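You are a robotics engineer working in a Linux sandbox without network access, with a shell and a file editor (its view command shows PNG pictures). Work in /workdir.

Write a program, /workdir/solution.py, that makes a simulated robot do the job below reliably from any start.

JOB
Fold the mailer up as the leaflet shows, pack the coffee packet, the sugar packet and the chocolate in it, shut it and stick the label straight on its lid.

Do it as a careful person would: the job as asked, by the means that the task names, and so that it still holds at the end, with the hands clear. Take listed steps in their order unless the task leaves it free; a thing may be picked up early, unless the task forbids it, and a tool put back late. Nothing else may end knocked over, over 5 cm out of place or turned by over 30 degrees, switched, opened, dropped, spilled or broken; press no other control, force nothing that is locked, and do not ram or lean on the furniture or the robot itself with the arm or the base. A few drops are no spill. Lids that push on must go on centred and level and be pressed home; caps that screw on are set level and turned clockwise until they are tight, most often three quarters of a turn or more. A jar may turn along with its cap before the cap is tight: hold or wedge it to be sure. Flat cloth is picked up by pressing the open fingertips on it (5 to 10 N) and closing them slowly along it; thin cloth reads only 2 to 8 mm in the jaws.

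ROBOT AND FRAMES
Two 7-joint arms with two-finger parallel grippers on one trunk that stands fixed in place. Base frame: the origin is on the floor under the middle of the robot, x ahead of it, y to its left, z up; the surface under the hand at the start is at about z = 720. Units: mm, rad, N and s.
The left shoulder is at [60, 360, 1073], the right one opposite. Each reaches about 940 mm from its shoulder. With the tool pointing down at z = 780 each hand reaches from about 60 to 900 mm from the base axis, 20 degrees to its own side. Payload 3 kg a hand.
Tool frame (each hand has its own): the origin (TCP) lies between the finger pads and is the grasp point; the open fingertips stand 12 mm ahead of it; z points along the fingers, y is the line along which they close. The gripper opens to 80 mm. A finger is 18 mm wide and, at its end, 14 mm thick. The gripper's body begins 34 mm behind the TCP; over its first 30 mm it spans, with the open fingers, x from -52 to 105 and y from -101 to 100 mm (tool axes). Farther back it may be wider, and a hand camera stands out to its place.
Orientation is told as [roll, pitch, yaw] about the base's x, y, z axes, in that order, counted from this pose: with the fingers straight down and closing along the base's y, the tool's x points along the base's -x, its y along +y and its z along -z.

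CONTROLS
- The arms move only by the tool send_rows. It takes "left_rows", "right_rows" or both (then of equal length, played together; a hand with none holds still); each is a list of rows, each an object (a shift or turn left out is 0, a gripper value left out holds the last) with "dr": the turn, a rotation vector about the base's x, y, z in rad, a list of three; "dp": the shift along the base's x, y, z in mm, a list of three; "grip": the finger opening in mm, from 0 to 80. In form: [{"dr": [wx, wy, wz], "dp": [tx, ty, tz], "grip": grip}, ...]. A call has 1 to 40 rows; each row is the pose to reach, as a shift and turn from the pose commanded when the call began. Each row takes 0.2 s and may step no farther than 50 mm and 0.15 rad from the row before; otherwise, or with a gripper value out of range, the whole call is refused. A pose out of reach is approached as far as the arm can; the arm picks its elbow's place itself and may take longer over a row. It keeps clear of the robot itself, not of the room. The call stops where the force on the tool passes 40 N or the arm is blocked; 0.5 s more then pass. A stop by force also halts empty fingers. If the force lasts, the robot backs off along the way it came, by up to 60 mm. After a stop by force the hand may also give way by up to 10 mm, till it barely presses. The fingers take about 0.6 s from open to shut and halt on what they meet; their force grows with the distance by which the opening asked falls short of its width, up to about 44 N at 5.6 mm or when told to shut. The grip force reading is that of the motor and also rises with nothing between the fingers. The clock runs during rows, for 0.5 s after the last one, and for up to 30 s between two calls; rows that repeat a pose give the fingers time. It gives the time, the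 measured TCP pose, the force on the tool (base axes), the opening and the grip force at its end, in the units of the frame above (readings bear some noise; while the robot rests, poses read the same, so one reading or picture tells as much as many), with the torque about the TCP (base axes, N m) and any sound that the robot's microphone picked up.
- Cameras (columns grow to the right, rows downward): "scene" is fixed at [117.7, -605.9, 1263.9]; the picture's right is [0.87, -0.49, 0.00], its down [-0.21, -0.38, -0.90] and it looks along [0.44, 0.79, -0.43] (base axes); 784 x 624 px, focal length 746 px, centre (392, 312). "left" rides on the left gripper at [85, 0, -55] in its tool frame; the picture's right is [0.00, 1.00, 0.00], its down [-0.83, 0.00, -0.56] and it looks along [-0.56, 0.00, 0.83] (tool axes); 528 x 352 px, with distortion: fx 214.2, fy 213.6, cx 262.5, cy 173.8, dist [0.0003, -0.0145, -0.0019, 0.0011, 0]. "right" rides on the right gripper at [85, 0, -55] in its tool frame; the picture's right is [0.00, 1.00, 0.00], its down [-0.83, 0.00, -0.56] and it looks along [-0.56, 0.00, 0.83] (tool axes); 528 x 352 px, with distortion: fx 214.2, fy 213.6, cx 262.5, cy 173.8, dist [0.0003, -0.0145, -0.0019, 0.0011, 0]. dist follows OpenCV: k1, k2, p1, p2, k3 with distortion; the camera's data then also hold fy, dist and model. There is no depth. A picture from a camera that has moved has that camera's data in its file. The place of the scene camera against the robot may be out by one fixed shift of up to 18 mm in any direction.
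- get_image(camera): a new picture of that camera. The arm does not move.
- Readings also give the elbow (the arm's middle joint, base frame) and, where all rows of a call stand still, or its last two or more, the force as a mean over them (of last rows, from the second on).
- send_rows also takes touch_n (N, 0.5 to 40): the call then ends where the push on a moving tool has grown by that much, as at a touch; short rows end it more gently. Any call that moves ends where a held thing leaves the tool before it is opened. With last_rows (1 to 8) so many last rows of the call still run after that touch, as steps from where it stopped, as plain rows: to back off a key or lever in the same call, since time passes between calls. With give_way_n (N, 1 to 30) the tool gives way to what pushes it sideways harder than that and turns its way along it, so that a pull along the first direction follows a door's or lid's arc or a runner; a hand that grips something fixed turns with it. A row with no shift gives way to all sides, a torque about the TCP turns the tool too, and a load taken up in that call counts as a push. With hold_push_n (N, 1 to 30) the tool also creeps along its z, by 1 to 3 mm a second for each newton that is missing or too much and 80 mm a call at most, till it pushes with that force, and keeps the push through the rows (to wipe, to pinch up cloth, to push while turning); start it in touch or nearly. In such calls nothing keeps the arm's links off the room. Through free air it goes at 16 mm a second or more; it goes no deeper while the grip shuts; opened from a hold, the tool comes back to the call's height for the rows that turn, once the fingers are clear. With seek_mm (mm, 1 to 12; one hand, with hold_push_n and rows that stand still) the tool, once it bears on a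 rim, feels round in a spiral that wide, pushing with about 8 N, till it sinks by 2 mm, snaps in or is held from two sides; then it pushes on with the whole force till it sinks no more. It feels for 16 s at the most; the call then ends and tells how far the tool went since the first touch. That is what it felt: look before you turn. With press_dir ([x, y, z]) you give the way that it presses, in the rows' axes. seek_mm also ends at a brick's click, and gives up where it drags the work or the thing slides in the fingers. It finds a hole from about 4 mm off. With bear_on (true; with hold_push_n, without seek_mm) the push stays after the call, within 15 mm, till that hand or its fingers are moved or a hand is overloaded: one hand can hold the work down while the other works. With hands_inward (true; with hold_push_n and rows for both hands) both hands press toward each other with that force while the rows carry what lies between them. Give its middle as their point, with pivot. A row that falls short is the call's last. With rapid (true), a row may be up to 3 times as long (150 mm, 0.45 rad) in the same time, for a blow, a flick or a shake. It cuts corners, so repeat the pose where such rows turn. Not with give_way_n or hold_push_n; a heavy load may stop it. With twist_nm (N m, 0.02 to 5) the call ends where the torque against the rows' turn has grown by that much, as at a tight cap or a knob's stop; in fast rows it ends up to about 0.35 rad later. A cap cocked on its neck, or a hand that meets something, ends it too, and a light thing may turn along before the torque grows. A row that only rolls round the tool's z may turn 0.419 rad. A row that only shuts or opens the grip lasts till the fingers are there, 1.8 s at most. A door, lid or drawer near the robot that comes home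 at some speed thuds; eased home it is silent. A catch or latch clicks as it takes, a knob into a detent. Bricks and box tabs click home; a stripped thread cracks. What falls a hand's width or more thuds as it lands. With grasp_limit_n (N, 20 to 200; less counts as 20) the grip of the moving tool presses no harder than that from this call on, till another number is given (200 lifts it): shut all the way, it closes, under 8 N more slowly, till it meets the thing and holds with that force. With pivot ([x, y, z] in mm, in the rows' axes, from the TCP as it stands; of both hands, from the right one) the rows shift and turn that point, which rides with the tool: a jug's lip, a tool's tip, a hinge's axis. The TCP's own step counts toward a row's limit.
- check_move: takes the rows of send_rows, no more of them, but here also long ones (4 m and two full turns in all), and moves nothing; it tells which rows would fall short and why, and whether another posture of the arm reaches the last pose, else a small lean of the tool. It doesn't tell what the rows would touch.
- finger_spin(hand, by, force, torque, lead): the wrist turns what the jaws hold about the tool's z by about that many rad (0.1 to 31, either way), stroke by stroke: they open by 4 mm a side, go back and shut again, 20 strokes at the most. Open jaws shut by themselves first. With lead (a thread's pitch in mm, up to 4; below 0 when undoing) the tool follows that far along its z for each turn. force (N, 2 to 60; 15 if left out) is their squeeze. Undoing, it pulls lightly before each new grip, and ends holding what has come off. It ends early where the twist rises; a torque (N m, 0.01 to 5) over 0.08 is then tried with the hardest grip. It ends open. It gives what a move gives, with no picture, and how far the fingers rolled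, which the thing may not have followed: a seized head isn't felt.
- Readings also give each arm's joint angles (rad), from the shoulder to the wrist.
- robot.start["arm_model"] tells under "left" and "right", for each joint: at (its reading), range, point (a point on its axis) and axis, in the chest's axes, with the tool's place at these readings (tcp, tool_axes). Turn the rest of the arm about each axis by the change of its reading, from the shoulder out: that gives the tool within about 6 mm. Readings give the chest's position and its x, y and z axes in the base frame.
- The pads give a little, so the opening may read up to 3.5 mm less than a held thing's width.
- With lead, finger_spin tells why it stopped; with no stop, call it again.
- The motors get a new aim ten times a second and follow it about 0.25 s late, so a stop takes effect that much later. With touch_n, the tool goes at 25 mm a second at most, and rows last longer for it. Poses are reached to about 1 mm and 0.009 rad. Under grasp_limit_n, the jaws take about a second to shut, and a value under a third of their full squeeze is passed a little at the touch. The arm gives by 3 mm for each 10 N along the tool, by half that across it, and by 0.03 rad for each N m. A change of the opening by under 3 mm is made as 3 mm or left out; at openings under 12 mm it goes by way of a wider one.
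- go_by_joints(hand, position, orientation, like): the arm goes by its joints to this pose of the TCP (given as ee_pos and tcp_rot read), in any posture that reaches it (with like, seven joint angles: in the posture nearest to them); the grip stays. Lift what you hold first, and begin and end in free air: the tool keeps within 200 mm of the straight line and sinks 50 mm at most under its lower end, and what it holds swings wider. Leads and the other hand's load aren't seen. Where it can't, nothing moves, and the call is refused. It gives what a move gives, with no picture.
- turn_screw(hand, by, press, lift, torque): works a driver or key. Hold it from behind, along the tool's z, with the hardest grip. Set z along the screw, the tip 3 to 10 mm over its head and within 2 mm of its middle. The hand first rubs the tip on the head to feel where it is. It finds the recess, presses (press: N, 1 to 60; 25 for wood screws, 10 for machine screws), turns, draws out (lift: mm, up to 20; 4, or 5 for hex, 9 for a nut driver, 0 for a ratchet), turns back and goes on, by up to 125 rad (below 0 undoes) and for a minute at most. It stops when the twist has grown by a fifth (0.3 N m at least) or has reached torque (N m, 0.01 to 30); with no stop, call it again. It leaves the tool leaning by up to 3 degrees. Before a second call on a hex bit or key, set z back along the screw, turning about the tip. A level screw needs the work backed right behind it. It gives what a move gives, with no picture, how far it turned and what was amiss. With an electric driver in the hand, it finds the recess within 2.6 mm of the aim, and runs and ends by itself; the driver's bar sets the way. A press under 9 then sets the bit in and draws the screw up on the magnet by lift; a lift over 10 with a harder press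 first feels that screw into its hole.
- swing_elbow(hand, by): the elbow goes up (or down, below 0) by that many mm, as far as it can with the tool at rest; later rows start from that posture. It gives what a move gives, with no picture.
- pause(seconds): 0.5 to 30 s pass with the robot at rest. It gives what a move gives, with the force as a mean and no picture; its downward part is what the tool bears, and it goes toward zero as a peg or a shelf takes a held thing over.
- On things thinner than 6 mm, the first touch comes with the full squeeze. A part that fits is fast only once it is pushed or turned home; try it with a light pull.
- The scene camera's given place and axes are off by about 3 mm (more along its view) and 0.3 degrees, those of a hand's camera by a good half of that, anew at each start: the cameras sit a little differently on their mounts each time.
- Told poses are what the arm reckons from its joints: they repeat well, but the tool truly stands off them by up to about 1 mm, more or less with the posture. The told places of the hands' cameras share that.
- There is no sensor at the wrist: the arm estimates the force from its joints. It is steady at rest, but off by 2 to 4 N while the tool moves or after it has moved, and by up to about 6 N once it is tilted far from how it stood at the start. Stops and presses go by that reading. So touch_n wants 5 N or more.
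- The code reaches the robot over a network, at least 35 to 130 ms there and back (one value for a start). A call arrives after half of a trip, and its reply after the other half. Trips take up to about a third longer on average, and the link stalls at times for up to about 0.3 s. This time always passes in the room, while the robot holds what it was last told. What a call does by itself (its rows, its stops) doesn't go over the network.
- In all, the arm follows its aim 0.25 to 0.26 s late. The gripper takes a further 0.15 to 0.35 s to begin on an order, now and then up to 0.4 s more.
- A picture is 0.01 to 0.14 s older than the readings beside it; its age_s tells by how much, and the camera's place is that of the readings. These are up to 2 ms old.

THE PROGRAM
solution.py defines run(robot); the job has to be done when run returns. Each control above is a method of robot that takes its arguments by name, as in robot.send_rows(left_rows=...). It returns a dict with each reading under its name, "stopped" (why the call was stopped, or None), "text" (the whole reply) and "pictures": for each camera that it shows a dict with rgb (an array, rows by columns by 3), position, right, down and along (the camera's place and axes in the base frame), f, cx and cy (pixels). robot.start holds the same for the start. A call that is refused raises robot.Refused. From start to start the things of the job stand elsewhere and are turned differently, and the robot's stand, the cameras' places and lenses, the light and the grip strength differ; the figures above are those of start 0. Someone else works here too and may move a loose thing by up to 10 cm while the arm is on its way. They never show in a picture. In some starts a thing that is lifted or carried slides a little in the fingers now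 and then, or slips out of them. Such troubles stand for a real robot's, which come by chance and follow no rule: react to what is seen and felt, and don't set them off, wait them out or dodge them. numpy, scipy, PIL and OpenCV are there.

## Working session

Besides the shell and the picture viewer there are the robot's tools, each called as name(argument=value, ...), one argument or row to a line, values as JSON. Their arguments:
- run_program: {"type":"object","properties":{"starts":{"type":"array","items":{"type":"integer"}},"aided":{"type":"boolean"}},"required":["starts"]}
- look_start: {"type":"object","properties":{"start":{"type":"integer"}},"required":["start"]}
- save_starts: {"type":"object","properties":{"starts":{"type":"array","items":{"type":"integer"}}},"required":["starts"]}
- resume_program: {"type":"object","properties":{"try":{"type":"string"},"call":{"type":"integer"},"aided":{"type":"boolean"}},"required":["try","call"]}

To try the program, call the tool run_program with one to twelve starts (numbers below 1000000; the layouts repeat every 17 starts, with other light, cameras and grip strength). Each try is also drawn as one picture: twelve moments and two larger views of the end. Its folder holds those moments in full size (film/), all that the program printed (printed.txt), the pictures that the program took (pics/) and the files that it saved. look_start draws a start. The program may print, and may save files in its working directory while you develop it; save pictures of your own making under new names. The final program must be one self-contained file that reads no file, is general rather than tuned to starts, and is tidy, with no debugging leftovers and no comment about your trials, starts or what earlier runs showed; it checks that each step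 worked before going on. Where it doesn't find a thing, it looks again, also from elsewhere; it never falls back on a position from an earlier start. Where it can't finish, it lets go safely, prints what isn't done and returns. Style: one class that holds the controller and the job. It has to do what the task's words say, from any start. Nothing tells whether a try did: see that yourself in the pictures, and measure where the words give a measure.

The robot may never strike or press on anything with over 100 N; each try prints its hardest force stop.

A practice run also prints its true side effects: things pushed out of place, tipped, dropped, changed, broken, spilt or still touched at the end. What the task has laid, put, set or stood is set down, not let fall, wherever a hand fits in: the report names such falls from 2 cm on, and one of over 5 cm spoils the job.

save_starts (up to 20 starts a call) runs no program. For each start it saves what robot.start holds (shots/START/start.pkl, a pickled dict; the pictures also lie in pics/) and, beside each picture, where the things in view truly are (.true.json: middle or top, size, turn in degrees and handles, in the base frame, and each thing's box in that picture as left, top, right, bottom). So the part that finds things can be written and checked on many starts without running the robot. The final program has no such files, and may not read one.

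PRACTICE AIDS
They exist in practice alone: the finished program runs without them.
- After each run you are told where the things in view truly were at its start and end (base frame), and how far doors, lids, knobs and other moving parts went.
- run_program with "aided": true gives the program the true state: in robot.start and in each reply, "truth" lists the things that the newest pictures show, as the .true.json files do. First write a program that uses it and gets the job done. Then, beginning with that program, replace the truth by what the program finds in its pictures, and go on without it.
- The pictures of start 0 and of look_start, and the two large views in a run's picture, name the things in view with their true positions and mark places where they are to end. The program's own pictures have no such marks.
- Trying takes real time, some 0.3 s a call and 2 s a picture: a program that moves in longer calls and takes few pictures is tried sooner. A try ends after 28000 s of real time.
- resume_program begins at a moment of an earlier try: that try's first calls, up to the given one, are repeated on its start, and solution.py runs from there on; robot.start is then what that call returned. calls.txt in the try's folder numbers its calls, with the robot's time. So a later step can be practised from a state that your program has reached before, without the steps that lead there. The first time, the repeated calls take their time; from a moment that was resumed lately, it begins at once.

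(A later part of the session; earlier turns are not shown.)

```bash
cd /workdir/fin; wc -l *.py; cat a_geo.py
```

```text
  322 a_geo.py
  264 b_see.py
   94 c_ctl.py
  840 d_job.py
   58 fake.py
   17 mk.py
  135 z_dev.py
 1730 total
"""Fold a roll-end mailer, pack three packets in it, shut it and label its lid.

Units are mm, N and degrees. The mailer frame lies on the table under the middle of the
mailer's base, with X to its right and Y toward its lid. A tool pose is (position, axes,
opening). Poses at the mailer are written for its right side; the left hand mirrors them.
"""
import re

import cv2
import numpy as np
from scipy.optimize import minimize
from scipy.spatial.transform import Rotation

TABLE = 720.0
HANDS = ('left', 'right')
OTHER = {'left': 'right', 'right': 'left'}
SIDE = {'left': -1, 'right': 1}
X, Y, Z = np.eye(3)
DOWN = np.diag([-1.0, 1.0, -1.0])
ROOM = 20  # wanted between the work and other things
TIP = 12.2  # from the TCP to the fingertips
FINGER_CORNER = np.array([9, -14, TIP])  # a corner of the shut fingers, in tool axes
WRIST = 207  # from the TCP back to the wrist
SHOULDERS = {'left': (60, 360, 1073), 'right': (60, -360, 1073)}
CRAMPED = 310  # a wrist comes no nearer to its shoulder
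HAND_PARTS = (((-32, 32), (-102, 102), (-100, -34)),  # body
              ((-55, -32), (-20, 20), (-82, -46)),  # plug
              ((75, 116), (-17, 17), (-82, -48)),  # camera
              ((-44, 44), (-44, 44), (-160, -100)),  # flange
              ((-54, 54), (-54, 54), (-265, -160)))  # wrist


# ---------------------------------------------------------------- geometry

def unit(vector):
    return np.asarray(vector, float) / np.linalg.norm(vector)


def sin(degrees):
    return np.sin(np.radians(degrees))


def cos(degrees):
    return np.cos(np.radians(degrees))


def turn(rotation_vector):
    return Rotation.from_rotvec(np.radians(rotation_vector)).as_matrix()


def wrapped(degrees, period=360):
    return (degrees + period / 2) % period - period / 2


def blend(table, key):
    """Interpolate the other columns of a table at a value of its first."""
    keys, *columns = np.array(table, float).T
    return [np.interp(key, keys, column) for column in columns]


def on_table(place):
    """Axes and origin of the frame that lies at (x, y, yaw) on the table."""
    return turn(place[2] * Z), np.array([place[0], place[1], TABLE])


def placed(points, frame):
    return np.asarray(points, float) @ frame[0].T + frame[1]


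def along_outline(polygon, spacing):
    """Points spread along a counter-clockwise polygon, and the outward normals at them."""
    points, normals = [], []
    for a, b in zip(polygon, np.roll(polygon, -1, 0)):
        count = max(1, round(np.linalg.norm(b - a) / spacing))
        points += [(*a + (b - a) * (k + 0.5) / count, 0) for k in range(count)]
        normals += [np.cross(unit([*b - a, 0]), Z)] * count
    return np.array(points), np.array(normals)


def box_points(spans, spacing=25):
    axes = [np.linspace(low, high, int((high - low) / spacing) + 2) for low, high in spans]
    return np.stack(np.meshgrid(*axes), -1).reshape(-1, len(spans))


def hand_boxes(opening):
    finger = (opening / 2, opening / 2 + 14)
    return HAND_PARTS + tuple(((-9, 9), span, (-34, TIP)) for span in (finger, (-finger[1], -finger[0])))


def hand_points(pose, spacing=25):
    points = np.vstack([box_points(box, spacing) for box in hand_boxes(pose[2])])
    return points @ pose[1].T + pose[0]


# ---------------------------------------------------------------- the mailer

def blank_panels():
    """name -> (parent, point on the crease, direction away from the crease, flat outline)."""
    middle = [('base', None, (0, 69), (0, -1), [(108.3, -69), (108.3, 69)]),
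              ('front', 'base', (0, -69), (0, -1), [(6, -133), (10, -141.5), (105, -141.5), (105, -69)]),
              ('back', 'base', (0, 69), (0, 1), [(105, 69), (105, 142)]),
              ('lid', 'back', (0, 142), (0, 1), [(96.7, 142), (96.7, 276.6)]),
              ('tuck', 'lid', (0, 276.6), (0, 1), [(91.5, 276.6), (91.5, 328), (78, 342)])]
    sides = [('front ear', 'front', [(105, -139), (145, -137), (169, -124), (169, -72), (105, -72)]),
             ('back ear', 'back', [(105, 72), (169, 72), (169, 124), (145, 137), (105, 139)]),
             ('wing', 'lid', [(96.7, 145), (120, 152), (140, 171), (159, 200), (159, 246), (96.7, 269)]),
             ('outer wall', 'base', [(108.3, -69), (181.2, -69), (181.2, 69), (108.3, 69)]),
             ('wall top', 'outer wall', [(181.2, -65.5), (188.1, -65.5), (188.1, 65.5), (181.2, 65.5)]),
             ('inner wall', 'wall top', [(188.1, -65.5), (259, -63), (259, 63), (188.1, 65.5)])]
    panels = {name: (parent, (*crease, 0), (*away, 0), np.array(half + [(-x, y) for x, y in half[::-1]]))
              for name, parent, crease, away, half in middle}
    for hand, side in SIDE.items():
        for name, parent, outline in sides:
            panels[f'{hand} {name}'] = (parent if parent in panels else f'{hand} {parent}',
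                                        (side * outline[0][0], 0, 0), (side, 0, 0),
                                        np.array(outline)[::side] * (side, 1))
    return panels


PANELS = blank_panels()


def panel_frames(shape):
    """name -> frame that takes a panel from the flat blank into the mailer frame.

    A shape gives the angles of the creases; that of the base is its tilt about the back crease,
    and 'lift' is how far that crease is off the table."""
    frames = {None: (np.eye(3), (1.5 + shape.get('lift', 0)) * Z)}
    for name, (parent, crease, away, _) in PANELS.items():
        fold = turn(np.cross(away, Z) * shape.get(name, 0))
        frames[name] = frames[parent][0] @ fold, placed(crease - fold @ crease, frames[parent])
    del frames[None]
    return frames


def spot(shape, panel, point):
    return placed(point, panel_frames(shape)[panel])


def outline_points(shape, spacing=20):
    return np.vstack([placed(along_outline(PANELS[name][3], spacing)[0], frame)
                      for name, frame in panel_frames(shape).items()])


# ---------------------------------------------------------------- tool poses

def pointing(fingers, camera):
    """Tool axes with the fingers along one direction and the camera toward another."""
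    z = unit(fingers)
    x = unit(camera - z * np.dot(camera, z))
    return np.c_[x, np.cross(z, x), z]


def leaning(right=0, back=0, camera=0):
    """Tool axes with the wrist leaning toward X and Y, and the camera at an angle from X."""
    return turn((-back, right, 0)) @ turn(camera * Z) @ pointing(-Z, X)


def upright(x, y, z, camera=0, opening=80):
    return np.array([x, y, z], float), leaning(camera=camera), opening


def shifted(pose, *offset):
    return pose[0] + offset, pose[1], pose[2]


def backed(pose, distance):
    return shifted(pose, *-distance * pose[1][:, 2])


def opened(pose, opening):
    return pose[0], pose[1], opening


def mirrored(pose, hand):
    side = SIDE[hand]
    return pose[0] * (side, 1, 1), pose[1] * [[side], [1], [1]] * (1, side, 1), pose[2]


def sweep(pose_at, start, end, step=9):
    return [pose_at(value) for value in np.linspace(start, end, int(abs(end - start) / step) + 2)]


def touching(shape, panel, point, axes, opening=0):
    """The pose whose leading fingertip corner lies on the outer face of a panel."""
    frame = panel_frames(shape)[panel]
    reach = opening / 2 + 14
    corners = np.array([(x, y, TIP) for x in (-9, 9) for y in (-reach, reach)]) @ axes.T
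    lead = corners @ frame[0][:, 2]
    weights = np.exp((lead - lead.max()) / 2)
    return placed((*point, -1.5), frame) - weights @ corners / weights.sum(), axes, opening


def under_wing(back, contact=None):
    """Shut fingers under the wing, lifting lid and back wall to an angle; `contact` is their point on the wing."""
    pitch, skew, lag, x, y, lid = blend([(22, 9, 10, 20, 121, 222, 8), (40, 2, 8, 24, 121, 222, 11), (50, -2, 8, 22, 121, 222, 10),
                                         (65, -20, 10, 14, 113, 222, 7), (80, -32, 4, 3, 107, 211, 5),
                                         (140, -35, 0, 0, 107, 181, 8)], back)
    x, y = (x, y) if contact is None else contact
    frames = panel_frames({'back': back, 'lid': lid, 'right wing': 0.6 * (x - 94)})
    axes = frames['lid'][0] @ turn(skew * Z) @ pointing((-cos(pitch), 0, -sin(pitch)), Z) @ turn(lag * Z)
    return placed((x, y, -1.5), frames['right wing']) - axes @ FINGER_CORNER, axes, 0


def behind_back_wall(back):
    return touching({'back': back}, 'back', (20, 124), leaning(0, 18, 90), 60)


def before_lid(angle):
    """Shut fingers on the lid's inner face, pushing it over backward."""
    return upright(20, 69 + 250 * cos(angle) - 15.5 * sin(angle), 13.5 + 250 * sin(angle) + 2 * cos(angle), 0, 0)


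def on_front_wall(tilt=0, wall=90, lift=0, opening=0):
    """Jaws on the top of the front wall."""
    frame = panel_frames({'base': tilt, 'front': wall, 'lift': lift})['front']
    return placed((75, -123, 0), frame), turn((90 - wall - tilt) * X) @ leaning(10), opening


def on_side_wall(opening=0):
    return np.array([104.7, -42, 60]), leaning(0, -18, -90), opening


def on_wing(back, wing, opening=5):
    frame = panel_frames({'back': back, 'right wing': wing})['right wing']
    return placed((140, 230, 0), frame), frame[0] @ pointing((-sin(28), -cos(28), 0), X), opening


def behind_back_ear(ear, back):
    *lean, height, wall = blend([(-22, 35, -8, -10, 49, back), (30, 27, -9, -40, 48, 88), (90, 20, -14, -85, 50, 82),
                                 (125, 20.7, -16.7, -104, 48.7, 70), (142, 21, -18, -113, 48, 70)], ear)
    return touching({'back': wall, 'right back ear': ear}, 'right back ear', (157, 69 + height), leaning(*lean))


def behind_front_ear(ear):
    *lean, height = blend([(-14, 5, 0, -85, 43), (70, 3, 0, -95, 46), (145, 10, 0, -100, 48)], ear)
    return touching({'front': 90, 'right front ear': ear}, 'right front ear', (155, -69 - height), leaning(*lean))


def behind_wing(wing):
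    *lean, height = blend([(-66, 14, 14, 20, 88), (-20, 18, 12, 0, 85), (40, 20, -6, -40, 85),
                           (90, 12, -16, -85, 85), (155, 0, -24, -90, 85)], wing)
    return touching({'back': 89, 'right wing': wing}, 'right wing', (148.7, 142 + height), leaning(*lean))


def from_side(x, z, pitch, opening, across, y=-25):
    """Fingers pointing inward and down, with the tip's point `across` outward of their middle on (x, z)."""
    axes = pointing((-cos(pitch), 0, -sin(pitch)), -Y)
    return np.array([x, y, z]) - TIP * axes[:, 2] - across * np.array([sin(pitch), 0, -cos(pitch)]), axes, opening


def under_flap(angle):
    """Shut fingers under the side flap, lifting it to an angle."""
    radius, depth, pitch = blend([(20, 134, 15, 58), (40, 130, 6, 50), (50, 128, 1.5, 50), (90, 122, 1.5, 50)], angle)
    return from_side(108.3 + radius * cos(angle) + depth * sin(angle),
                     1.5 + radius * sin(angle) - depth * cos(angle), pitch, 0, -14, -30)


def beside_flap(lift):
    """Shut fingers under the end of the flat side flap while the base is tilted back."""
    return from_side(248, 31 + lift, 58, 0, -14, -30)


def over_side_wall(angle):
    """One finger rolls the inner wall over the top while the other opens to stay outside."""
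    opening = np.interp(angle, (10, 55), (0, 54))
    return from_side(105 - 42 * sin(angle) + 4 * cos(angle), 76 + 42 * cos(angle) + 3 * sin(angle),
                     50, opening, -opening / 2)


def astride_side_wall(x, z, pitch, gap, opening=None):
    """Jaws `gap` apart astride the rolled wall, the outer fingertip on (x, z)."""
    return opened(from_side(x, z, pitch, gap, gap / 2), gap if opening is None else opening)


def behind_tuck(back):
    """Shut fingers behind the top of the upright lid."""
    return upright(*spot({'back': back}, 'tuck', (50, 342, 0)) + (0, 9, -4), -90, 0)


def on_tuck(tuck, lid, opening=0):
    frame = panel_frames({'back': 90, 'lid': lid, 'tuck': tuck})['tuck']
    return placed((56, 320.6, 0), frame) + Z, frame[0] @ pointing(-Y, X), opening


def astride_tuck(lid, tuck, radius, slant, slack=0):
    """Jaws astride the tuck's crease: one fingertip on the tuck, the other on the lid."""
    contact = radius * np.array([0, cos(tuck), sin(tuck)]) + 1.5 * np.array([0, sin(tuck), -cos(tuck)])
    fingers, across = -np.array([0, cos(slant), sin(slant)]), np.array([0, sin(slant), -cos(slant)])
    opening = (contact[2] + 1.5) / cos(slant) + slack
    frame = panel_frames({'back': 90, 'lid': lid})['lid']
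    position = contact + across * opening / 2 - TIP * fingers + 276.6 * Y
    return placed(position, frame), frame[0] @ pointing(fingers, X), opening


def on_lid(lid, lean=0, opening=80):
    """The rear finger presses on the lid."""
    axes = leaning(0, -lean)
    point = spot({'back': 90, 'lid': lid}, 'lid', (0, 246, -1.5))
    return point - axes @ (0, -opening / 2, TIP), axes, opening


def holding_label(angle, radius=97, up=0):
    """Jaws on the label's near end, which they swing down about its far end on the lid."""
    tip = np.array([LABEL_OFFSET, 61 - radius * cos(angle), LID + 2 + radius * sin(angle) + up])
    return tip - TIP * LABEL_AXES[:, 2], LABEL_AXES, 0


VIEW = np.array([215.0, -10, 290]), leaning(18), 80
ROCKING = upright(0, -138, 15, -90)  # fingertips on the rim of the flat front wall
ON_BASE = np.array([0, -20, 12.0]), leaning(0, -19, -90), 80  # fingertips pressed on the base, clear of the rising lid
BESIDE_BOX = upright(310, -20, 140, -90)
SURVEY = {'left': (np.array([500.0, 370, 1020]), DOWN, 80), 'right': (np.array([480.0, -320, 1020]), DOWN, 80)}
BOARD, FEEDER, LID = 8, 75, 74  # their heights
BOX = (220, 142, LID)
PINCH = 8.5  # how far down a packet's sides the fingertips reach
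PACKETS = {'coffee packet': (56, -15), 'sugar packet': (-58, 15), 'chocolate': (-2, 0)}  # X in the box, lean of the hand
SIZES = {'coffee packet': (110, 52, 20), 'sugar packet': (90, 48, 18), 'chocolate': (100, 45, 17), 'label': (76, 114, 0)}
LABEL_OFFSET = 19  # to the right of the lid's middle, as the leaflet shows
LABEL_AXES = pointing((0, cos(38), -sin(38)), X)
UPRIGHT = {'base': 0, 'lift': 0, 'front': 90}  # the mailer as a hand holds it by its front wall
EAR_ANGLE = 72  # an ear that stands in this far fits under the side wall
```

```bash
cd /workdir/fin; cat c_ctl.py; cat z_dev.py; cat mk.py
```

```text
# ---------------------------------------------------------------- arm motion

def lean_and_yaw(axes, hand):
    """Split tool axes into a lean from upright and a yaw within the reach of that wrist."""
    pivot = np.cross(-Z, axes[:, 2])
    size = np.linalg.norm(pivot)
    lean = pivot / max(size, 1e-9) * np.degrees(np.arctan2(size, -axes[2, 2]))
    level = turn(-lean) @ axes @ DOWN
    middle = 85 if hand == 'right' else -55
    return np.array([*lean, middle + wrapped(np.degrees(np.arctan2(level[1, 0], level[0, 0])) - middle)])


def rows_between(hand, start, end, step):
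    """Poses from one base-frame pose to the next, each within a row's reach of the last."""
    first, last = lean_and_yaw(start[1], hand), lean_and_yaw(end[1], hand)
    count = max(1, int(np.ceil(np.linalg.norm(end[0] - start[0]) / step)))
    while True:
        shares = np.linspace(0, 1, count + 1)[:, None]
        angles = np.radians(first + (last - first) * shares)
        turns = Rotation.from_rotvec(angles[:, :3]) * Rotation.from_rotvec(angles[:, 3:] * Z)
        if (turns[1:] * turns[:-1].inv()).magnitude().max() <= 0.147:
            positions = start[0] + (end[0] - start[0]) * shares
            return [(p, axes, end[2]) for p, axes in zip(positions, turns.as_matrix() @ DOWN)][1:]
        count += 1


def arm_chain(model, joints):
    """Tool position and axes, and each joint's point and axis, from the chest."""
    axes, origin, points, directions = np.eye(3), np.zeros(3), [], []
    for point, axis, angle in zip(model['point'], model['axis'], joints - np.array(model['at'])):
        points.append(axes @ point + origin)
        directions.append(axes @ unit(axis))
        step = Rotation.from_rotvec(directions[-1] * angle).as_matrix()
        axes, origin = step @ axes, step @ (origin - points[-1]) + points[-1]
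    return axes @ model['tcp'] + origin, axes @ np.transpose(model['tool_axes']), np.array(points), np.array(directions)


def posture(model, hand, position, axes, now, elbow_out=110):
    """Joint angles for a tool pose (from the chest) with the elbow up and a little outward."""
    low, high = np.transpose(model['range'])
    found = []
    for wrist in (-2.5, -0.8, 1.0):
        joints = np.array([0.2, 0.1, 0.2, 2.4, 0, 0.8, wrist])
        for _ in range(60):
            tcp, tool, points, directions = arm_chain(model, joints)
            outward = -SIDE[hand] * unit(np.cross(Z, position - 200 * axes[:, 2] - points[0]))
            error = np.r_[(position - tcp) / 300, Rotation.from_matrix(axes @ tool.T).as_rotvec(),
                          (elbow_out - (points[3] - points[0]) @ outward) / 300]
            jacobian = np.r_[np.cross(directions, tcp - points).T / 300, directions.T,
                             [np.cross(directions, points[3] - points) @ outward / 300 * (np.arange(7) < 3)]]
            step = jacobian.T @ np.linalg.solve(jacobian @ jacobian.T + 1e-3 * np.eye(7), error)
            joints = np.clip(joints + step * min(1, 0.3 / (np.abs(step).max() + 1e-9)), low + 0.05, high - 0.05)
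        strain = 0.3 * abs(joints[4]) + max(0, -joints[5]) + 0.05 * abs(joints[6] + 0.8)
        found.append((20 * np.linalg.norm(error) + strain, joints.tolist()))
    joints = np.array(min(found)[1])
    twin = np.r_[wrapped(joints[0] + np.pi, 2 * np.pi), -joints[1], wrapped(joints[2] + np.pi, 2 * np.pi), joints[3:]]
    return min(joints, twin, key=lambda q: np.abs(q - now).sum() + 6 * np.maximum(np.abs(q[[0, 2]]) - 1.6, 0).sum())


def blocks_in_the_way(things, table_end):
    """name -> (place, size) of the blocks that stand for what is on and beside the table."""
    label, yaw = things['label'][0], wrapped(things['label'][1] + 90, 180) - 90
    row = unit((things['chocolate'][0] - things['coffee packet'][0]) * (1, 1, 0))
    board = np.mean([things[name][0] for name in PACKETS], 0) + 7 * row
    bearing = np.degrees(np.arctan2(row[1], row[0]))
    return {'counter': ((600, table_end - 500, 0), (1200, 1000, 90)),
            'feeder': ((*(label + turn(yaw * Z) @ (14 * Y))[:2], yaw), (120, 145, FEEDER + 1)),
            'board': ((*board[:2], bearing), (270, 150, BOARD)),
            'rim of the board': ((*(board + 132 * row)[:2], bearing), (10, 150, 30)),
            **{name: ((*things[name][0][:2], things[name][1]), np.add(SIZES[name], (6, 6, BOARD))) for name in PACKETS}}


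def distances(points, place, size):
    """How far base-frame points are from a block that stands on the table; negative inside it."""
    axes, origin = on_table(place)
    beyond = np.abs((points - origin) @ axes) - np.multiply(size, (0.5, 0.5, 1))
    return np.linalg.norm(np.maximum(beyond, 0), axis=1) + np.minimum(beyond.max(1), 0)


def footprint(shape, **poses):
    """What a mailer of this shape and the hands in these poses take up near the table, and where the wrists are."""
    poses = [(hand, mirrored(pose, hand)) for hand in poses for pose in poses[hand]]
    points = np.vstack([outline_points(shape)] + [hand_points(pose, 35) for _, pose in poses])
    return points[points[:, 2] < 110], [(hand, backed(pose, WRIST)[0]) for hand, pose in poses]


def clearance(work, place, obstacles):
    """The least room that a footprint has at a place: to blocks on the table, and to the shoulders."""
    points, wrists = work
    frame = on_table(place)
    gaps = [np.linalg.norm(placed(wrist, frame) - SHOULDERS[hand]) - CRAMPED for hand, wrist in wrists]
    return min(gaps + [distances(placed(points, frame), *block).min() for block in obstacles.values()])


# ================================================================ development harness
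import pickle, base64, traceback
np.set_printoptions(suppress=True, linewidth=220, precision=1)
TN = {n: 'mailer ' + {'front': 'front wall', 'back': 'back wall', 'tuck': 'tuck flap'}.get(n, n.replace('wing', 'lid wing')) for n in PANELS if n != 'base'}
MID = {'front': ((0, -69), (0, -105.2)), 'back': ((0, 69), (0, 105.6)), 'lid': ((0, 142), (0, 209.4)), 'tuck': ((0, 276.6), (0, 309.8))}
for _h, _s in SIDE.items():
    for _n, _p, _c in (('front ear', (105, -106.3), None), ('back ear', (105, 106.3), None), ('wing', (96.7, 207.8), None), ('outer wall', (108.3, 0), (145, 0)), ('wall top', (181.2, 0), (184.8, 0)), ('inner wall', (188.1, 0), (224.1, 0))):
        MID[_h + ' ' + _n] = ((_s * _p[0], _p[1]), _c and (_s * _c[0], _c[1]))
def fit_truth(T, place, shape):
    from scipy.optimize import least_squares
    seen = {k: T[n]['now'] for k, n in TN.items() if n in T}
    free = [k for k in ['base', 'lift', 'back', 'lid', 'front'] + [h + n for h in HANDS for n in (' outer wall', ' wall top')] if k not in seen]
    if place is None: place = np.array([450., 0, -90])
    if len(seen) < 2: return None, seen, seen, 0
    x0 = np.r_[place, 0, [shape.get(k, 0) for k in free]]
    def res(x):
        F = panel_frames({**seen, **dict(zip(free, x[4:]))}); G = on_table(x[:3]); Rr = turn(x[3] * Y); r = []
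        def w(p, f): return placed(placed((*p, 0), f) @ Rr.T, G)
        if 'mailer' in T: r += list(w((0, 0), F['base']) - T['mailer']['centre'] - 0.3 * Z)
        for k in seen:
            t = T[TN[k]]; r += list(w(MID[k][0], F[k]) - t['pivot'] - 0.3 * Z)
            if MID[k][1]: r += list(w(MID[k][1], F[k]) - t['centre'] - 0.3 * Z)
            r += list(60 * (G[0] @ Rr @ F[k][0] @ np.cross(PANELS[k][2], Z) - t['axis']))
        return np.r_[r, (x - x0) * 0.003]
    f = least_squares(res, x0, max_nfev=40); sd = np.sqrt(np.diag(np.linalg.inv(f.jac.T @ f.jac)))
    known = {**seen, **{k: v for k, v, e in zip(free, f.x[4:], sd[4:]) if e < 2.5}}
    return f.x[:3], known, known, f.x[3]
SKIP = ('send', 'travel', 'move', 'approach', 'grip', 'wait', 'travel_both', 'withdraw', 'release', 'press', 'bear', 'seize'); STRICT = False
def short(n): return ''.join(w[0] for w in n.split()).upper() if ' ' in n else n
class Counting:
    def __init__(s, robot, calls, pics): s.r = robot; s.calls = calls; s.pics = pics; s.Refused = robot.Refused; s.start = robot.start
    def __getattr__(s, k):
        f = getattr(s.r, k)
        def g(**kw):
            out = f(**kw); s.calls += 1; return out
        return g
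class Dev(MailerJob):
    KEEP = ('aim', 'loaded', 'place', 'shape', 'edge', 'obstacles', 'arms', 'true_shape', 'mounting', 'holder', 'carrier')
    def __init__(s, robot, saved=None):
        super().__init__(Counting(robot, saved['calls'] if saved else 0, 0)); s.true_shape = {}; s.log = []; s.marks = {}; s.first = 0; s.tag = ''; s.T = {}; s.P = {}
        s.aided = 'truth' in robot.start; s.out = open('dev.txt', 'w')
        if saved:
            s.__dict__.update(saved['state']); s.first = saved['step']
            if isinstance(s.obstacles, list): s.obstacles = dict(zip(['counter', 'feeder', 'board', 'rim of the board', *PACKETS], s.obstacles))
    def say(s, *a, loud=False):
        print(*a, file=s.out, flush=True)
        if loud: print(*a)
    def shot(s, c):
        r = s.robot.get_image(camera=c); p = r['pictures'][c]
        if c != 'scene': s.P[c] = {**{k: v for k, v in p.items() if k != 'rgb'}, 'call': s.robot.calls, 'png': cv2.imencode('.png', p['rgb'])[1].tobytes()}
        for t in r.get('truth', ()): s.T[t['name']] = t
        return p
    def see(s, tag, *names, cams=('scene',)):
        s.T = {}; s.P = {}
        for c in cams: cv2.imwrite('see_%s_%s.png' % (tag, c), s.shot(c)['rgb'][:, :, ::-1])
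        place, seen, _, roll = fit_truth(s.T, s.place, {**s.true_shape, **s.shape}); s.true_shape.update(seen)
        s.say(' see', tag, 'c%d' % s.robot.calls, place, 'roll%.0f' % roll, *['%s=%.0f' % (short(k), seen[k]) for k in names if k in seen], *[np.round(s.state[h + '_contact_force']).astype(int) for h in HANDS], loud=True)
    def picture(s, h): return remounted(prepared(s.shot(h)), s.mounting[h])
    def record(s, kind, **kw):
        s.log.append(dict(kind=kind, tag=s.tag, poses={h: s.pose(h) for h in HANDS}, mounting=s.mounting, pics=s.P, T=s.T, call=s.robot.calls, **kw))
    def match(s, guesses, hands):
        guess = {k: v for g in guesses for k, v in g.items()}
        s.T = {}; s.P = {}; prior = s.place.copy(), dict(s.shape); name = next(f.name for f in traceback.extract_stack()[-2::-1] if f.name != 'look'); pics = None
        try: pics = super().match(guesses, hands); return pics
        finally:
            place, seen, roll = None, {}, 0
            if s.aided:
                s.shot('scene'); place, seen, _, roll = fit_truth(s.T, s.place, {**s.true_shape, **s.shape}); s.true_shape.update(seen)
            s.record('look', name=name, holder=s.holder, hands=list(s.P), guess=guess, guesses=guesses, place=prior[0], shape=prior[1], got=(s.place.copy(), dict(s.shape)), true_place=place, true_shape=dict(s.true_shape), seen=seen, roll=roll)
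            st, w = agreement(pics, s.place, s.shape) if pics else (np.zeros(1), np.zeros(1)); q = np.sum((st > 0.35) * w) / (w.sum() + 20)
            err = s.place - place if place is not None else np.zeros(3); d = {k: s.shape[k] - seen.get(k, s.shape[k]) for k in guess}
            bad = np.any(np.abs(err) > (4, 4.5, 1.5)) or any(abs(v) > 9 for v in d.values()) or q < 0.55
            s.say(' %s c%d' % (name[:14], s.robot.calls), s.place.round().astype(int), 'e%s' % err if s.aided else '', 'q%.2f' % q,
                  ' '.join('%s=%.0f' % (short(k), s.shape[k]) + ('(%.0f)' % seen[k] if abs(d[k]) > 2.5 else '') for k in guess if guess[k][1] > 10 or abs(d[k]) > 2.5), loud=bad)
    def find(s, name):
        s.T = {}; s.P = {}; m, yaw = super().find(name); s.record('thing', name=name, got=(m, yaw)); t = s.T.get(name)
        err = np.r_[m - t['centre'] - SIZES[name][2] / 2 * Z, wrapped(yaw - t['yaw'], 180)] if t else np.zeros(4)
        s.say(' find', name, m, 'e%s' % err, loud=np.abs(err).max() > 12); return m, yaw
    def label_on_lid(s):
        r = super().label_on_lid(); s.say(' label', r and np.array(r)); return r
    def survey(s):
        super().survey(); s.say(' edge', s.edge, 'end', s.obstacles['counter'][0][1] + 500, 'mount', *s.mounting.values())
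    def attempt(s, step, check, *a, **kw):
        def loud_step(*a):
            try: step(*a)
            except RuntimeError as e:
                s.say('  TROUBLE c%d' % s.robot.calls, str(e)[:110], [(f.name, f.lineno) for f in traceback.extract_tb(e.__traceback__) if f.name not in SKIP][1:], loud=True)
                if STRICT: raise KeyError(str(e))
                raise
        def loud_check(*a):
            r = check(*a)
            if not r:
                s.say('  CHECK c%d' % s.robot.calls, check.__name__, a, loud=True)
                if STRICT: raise KeyError('check')
            return r
        super().attempt(loud_step, loud_check, *a, **kw)
    def send(s, paths, resume=2, **kw):
        if resume < 2: s.say("   RESUME c%d" % s.robot.calls, s.state["stopped"][:70], loud=True)
        for h, path in paths.items():
            prev = s.aim[h][0]; g = s.width(h)
            for p, R, gg in path:
                g = g if gg is None else gg; P = hand_points((p, R, g), 300); z = P[:, 2] - TABLE
                if z[:40].min() < 2 or (z[40:].min() < 2 and np.linalg.norm(p - prev) > 3.3 and not kw and h not in s.loaded and p[2] < prev[2]): raise RuntimeError('GUARD %s %s %.1f' % (h, p, z.min()))
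                prev = p
        for h, path in paths.items():
            if abs(lean_and_yaw(path[-1][1], h)[3] - lean_and_yaw(s.aim[h][1], h)[3]) > 200: print('   SPIN', h)
        from scipy.spatial import cKDTree
        n = max(map(len, paths.values())); gap = 99
        for k in range(n):
            q = [opened(paths[h][min(k, len(paths[h]) - 1)] if h in paths else s.aim[h], s.width(h)) for h in HANDS]
            if np.linalg.norm(q[0][0] - q[1][0]) < 420: gap = min(gap, cKDTree(hand_points(q[0], 12)).query(hand_points(q[1], 12), distance_upper_bound=30)[0].min())
        where = '%s:%d' % next((f.name, f.lineno) for f in traceback.extract_stack()[::-1] if f.name not in SKIP)
        if gap < 12: s.say('   HANDGAP %.0f' % gap, where, loud=gap < 4)
        try: super().send(paths, resume, **kw)
        finally:
            s.log.append(dict(kind='move', where=where, call=s.robot.calls, hands=list(paths), place=None if s.place is None else s.place.copy(), **{k: v for k, v in s.state.items() if k not in ('pictures', 'truth', 'arm_model')}))
            for l in s.state['text'].split('\n'):
                if 'heard' in l: s.say('  ', l[:60], where, loud='click' not in l)
                if 'leant' in l: s.say('   LEANT c%d' % s.robot.calls, l[4:16], l[-5:], where, loud=True)
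                if 'out of reach' in l: s.say('   SHORT', l[:5], l[l.find('can:') + 4:][:110], where, loud=True)
    def go(s, last=99):
        try:
            for k, (_, method, *a) in enumerate(s.steps()):
                if s.first <= k <= last:
                    s.marks[k] = dict(step=k, calls=s.robot.calls, state=pickle.loads(pickle.dumps({a: getattr(s, a) for a in s.KEEP})))
                    s.tag = k; s.say('#%d c%d' % (k, s.robot.calls)); method(*a)
            s.marks[min(last, k) + 1] = dict(step=min(last, k) + 1, calls=s.robot.calls, state={a: getattr(s, a) for a in s.KEEP}); s.say('DONE', loud=True)
        except (RuntimeError, KeyError, s.robot.Refused) as e:
            s.say('FAIL #%s' % s.tag, str(e)[:150], [(f.name, f.lineno) for f in traceback.extract_tb(e.__traceback__) if f.name not in SKIP][1:], loud=True)
            s.T = {}; s.P = {}; [s.shot(c) for c in ('left', 'right', 'scene')]; s.record('fail')
            if not STRICT: s.let_go()
        finally:
            pickle.dump(s.log, open('log.pkl', 'wb')); pickle.dump(s.marks, open('marks.pkl', 'wb'))
#!/usr/bin/env python3
"""mk.py [last=N] [from=RUN:STEP] [x=extra.py]  builds the development solution.py"""
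import sys,glob,pickle,base64,ast
o=dict(a.split('=') for a in sys.argv[1:])
src=''.join(open(f).read() for f in sorted(glob.glob('/workdir/fin/[a-y]_*.py')))
if 'final' in o:
    src+='\n\ndef run(robot):\n    MailerJob(robot).run()\n'
else:
    src+=open('/workdir/fin/z_dev.py').read(); saved='None'
    if 'from' in o:
        r,k=o['from'].split(':'); r,n=(r.split('s')+['*'])[:2]; d=glob.glob('/workdir/runs/%03d_start%s'%(int(r),n))[0]
        m=pickle.load(open(glob.glob(d+'/**/marks.pkl',recursive=True)[0],'rb'))[int(k)]
        saved='pickle.loads(base64.b64decode(%r))'%base64.b64encode(pickle.dumps(m)); print('resume',d.split('/')[-1],'call',m['calls'])
    if 'strict' in o: src+='STRICT = True\n'
    if 'x' in o: src+=open(o['x']).read()
    src+='\ndef run(robot):\n    Dev(robot, %s).go(%s)\n'%(saved,o.get('last',99))
ast.parse(src); open('/workdir/solution.py','w').write(src)
```

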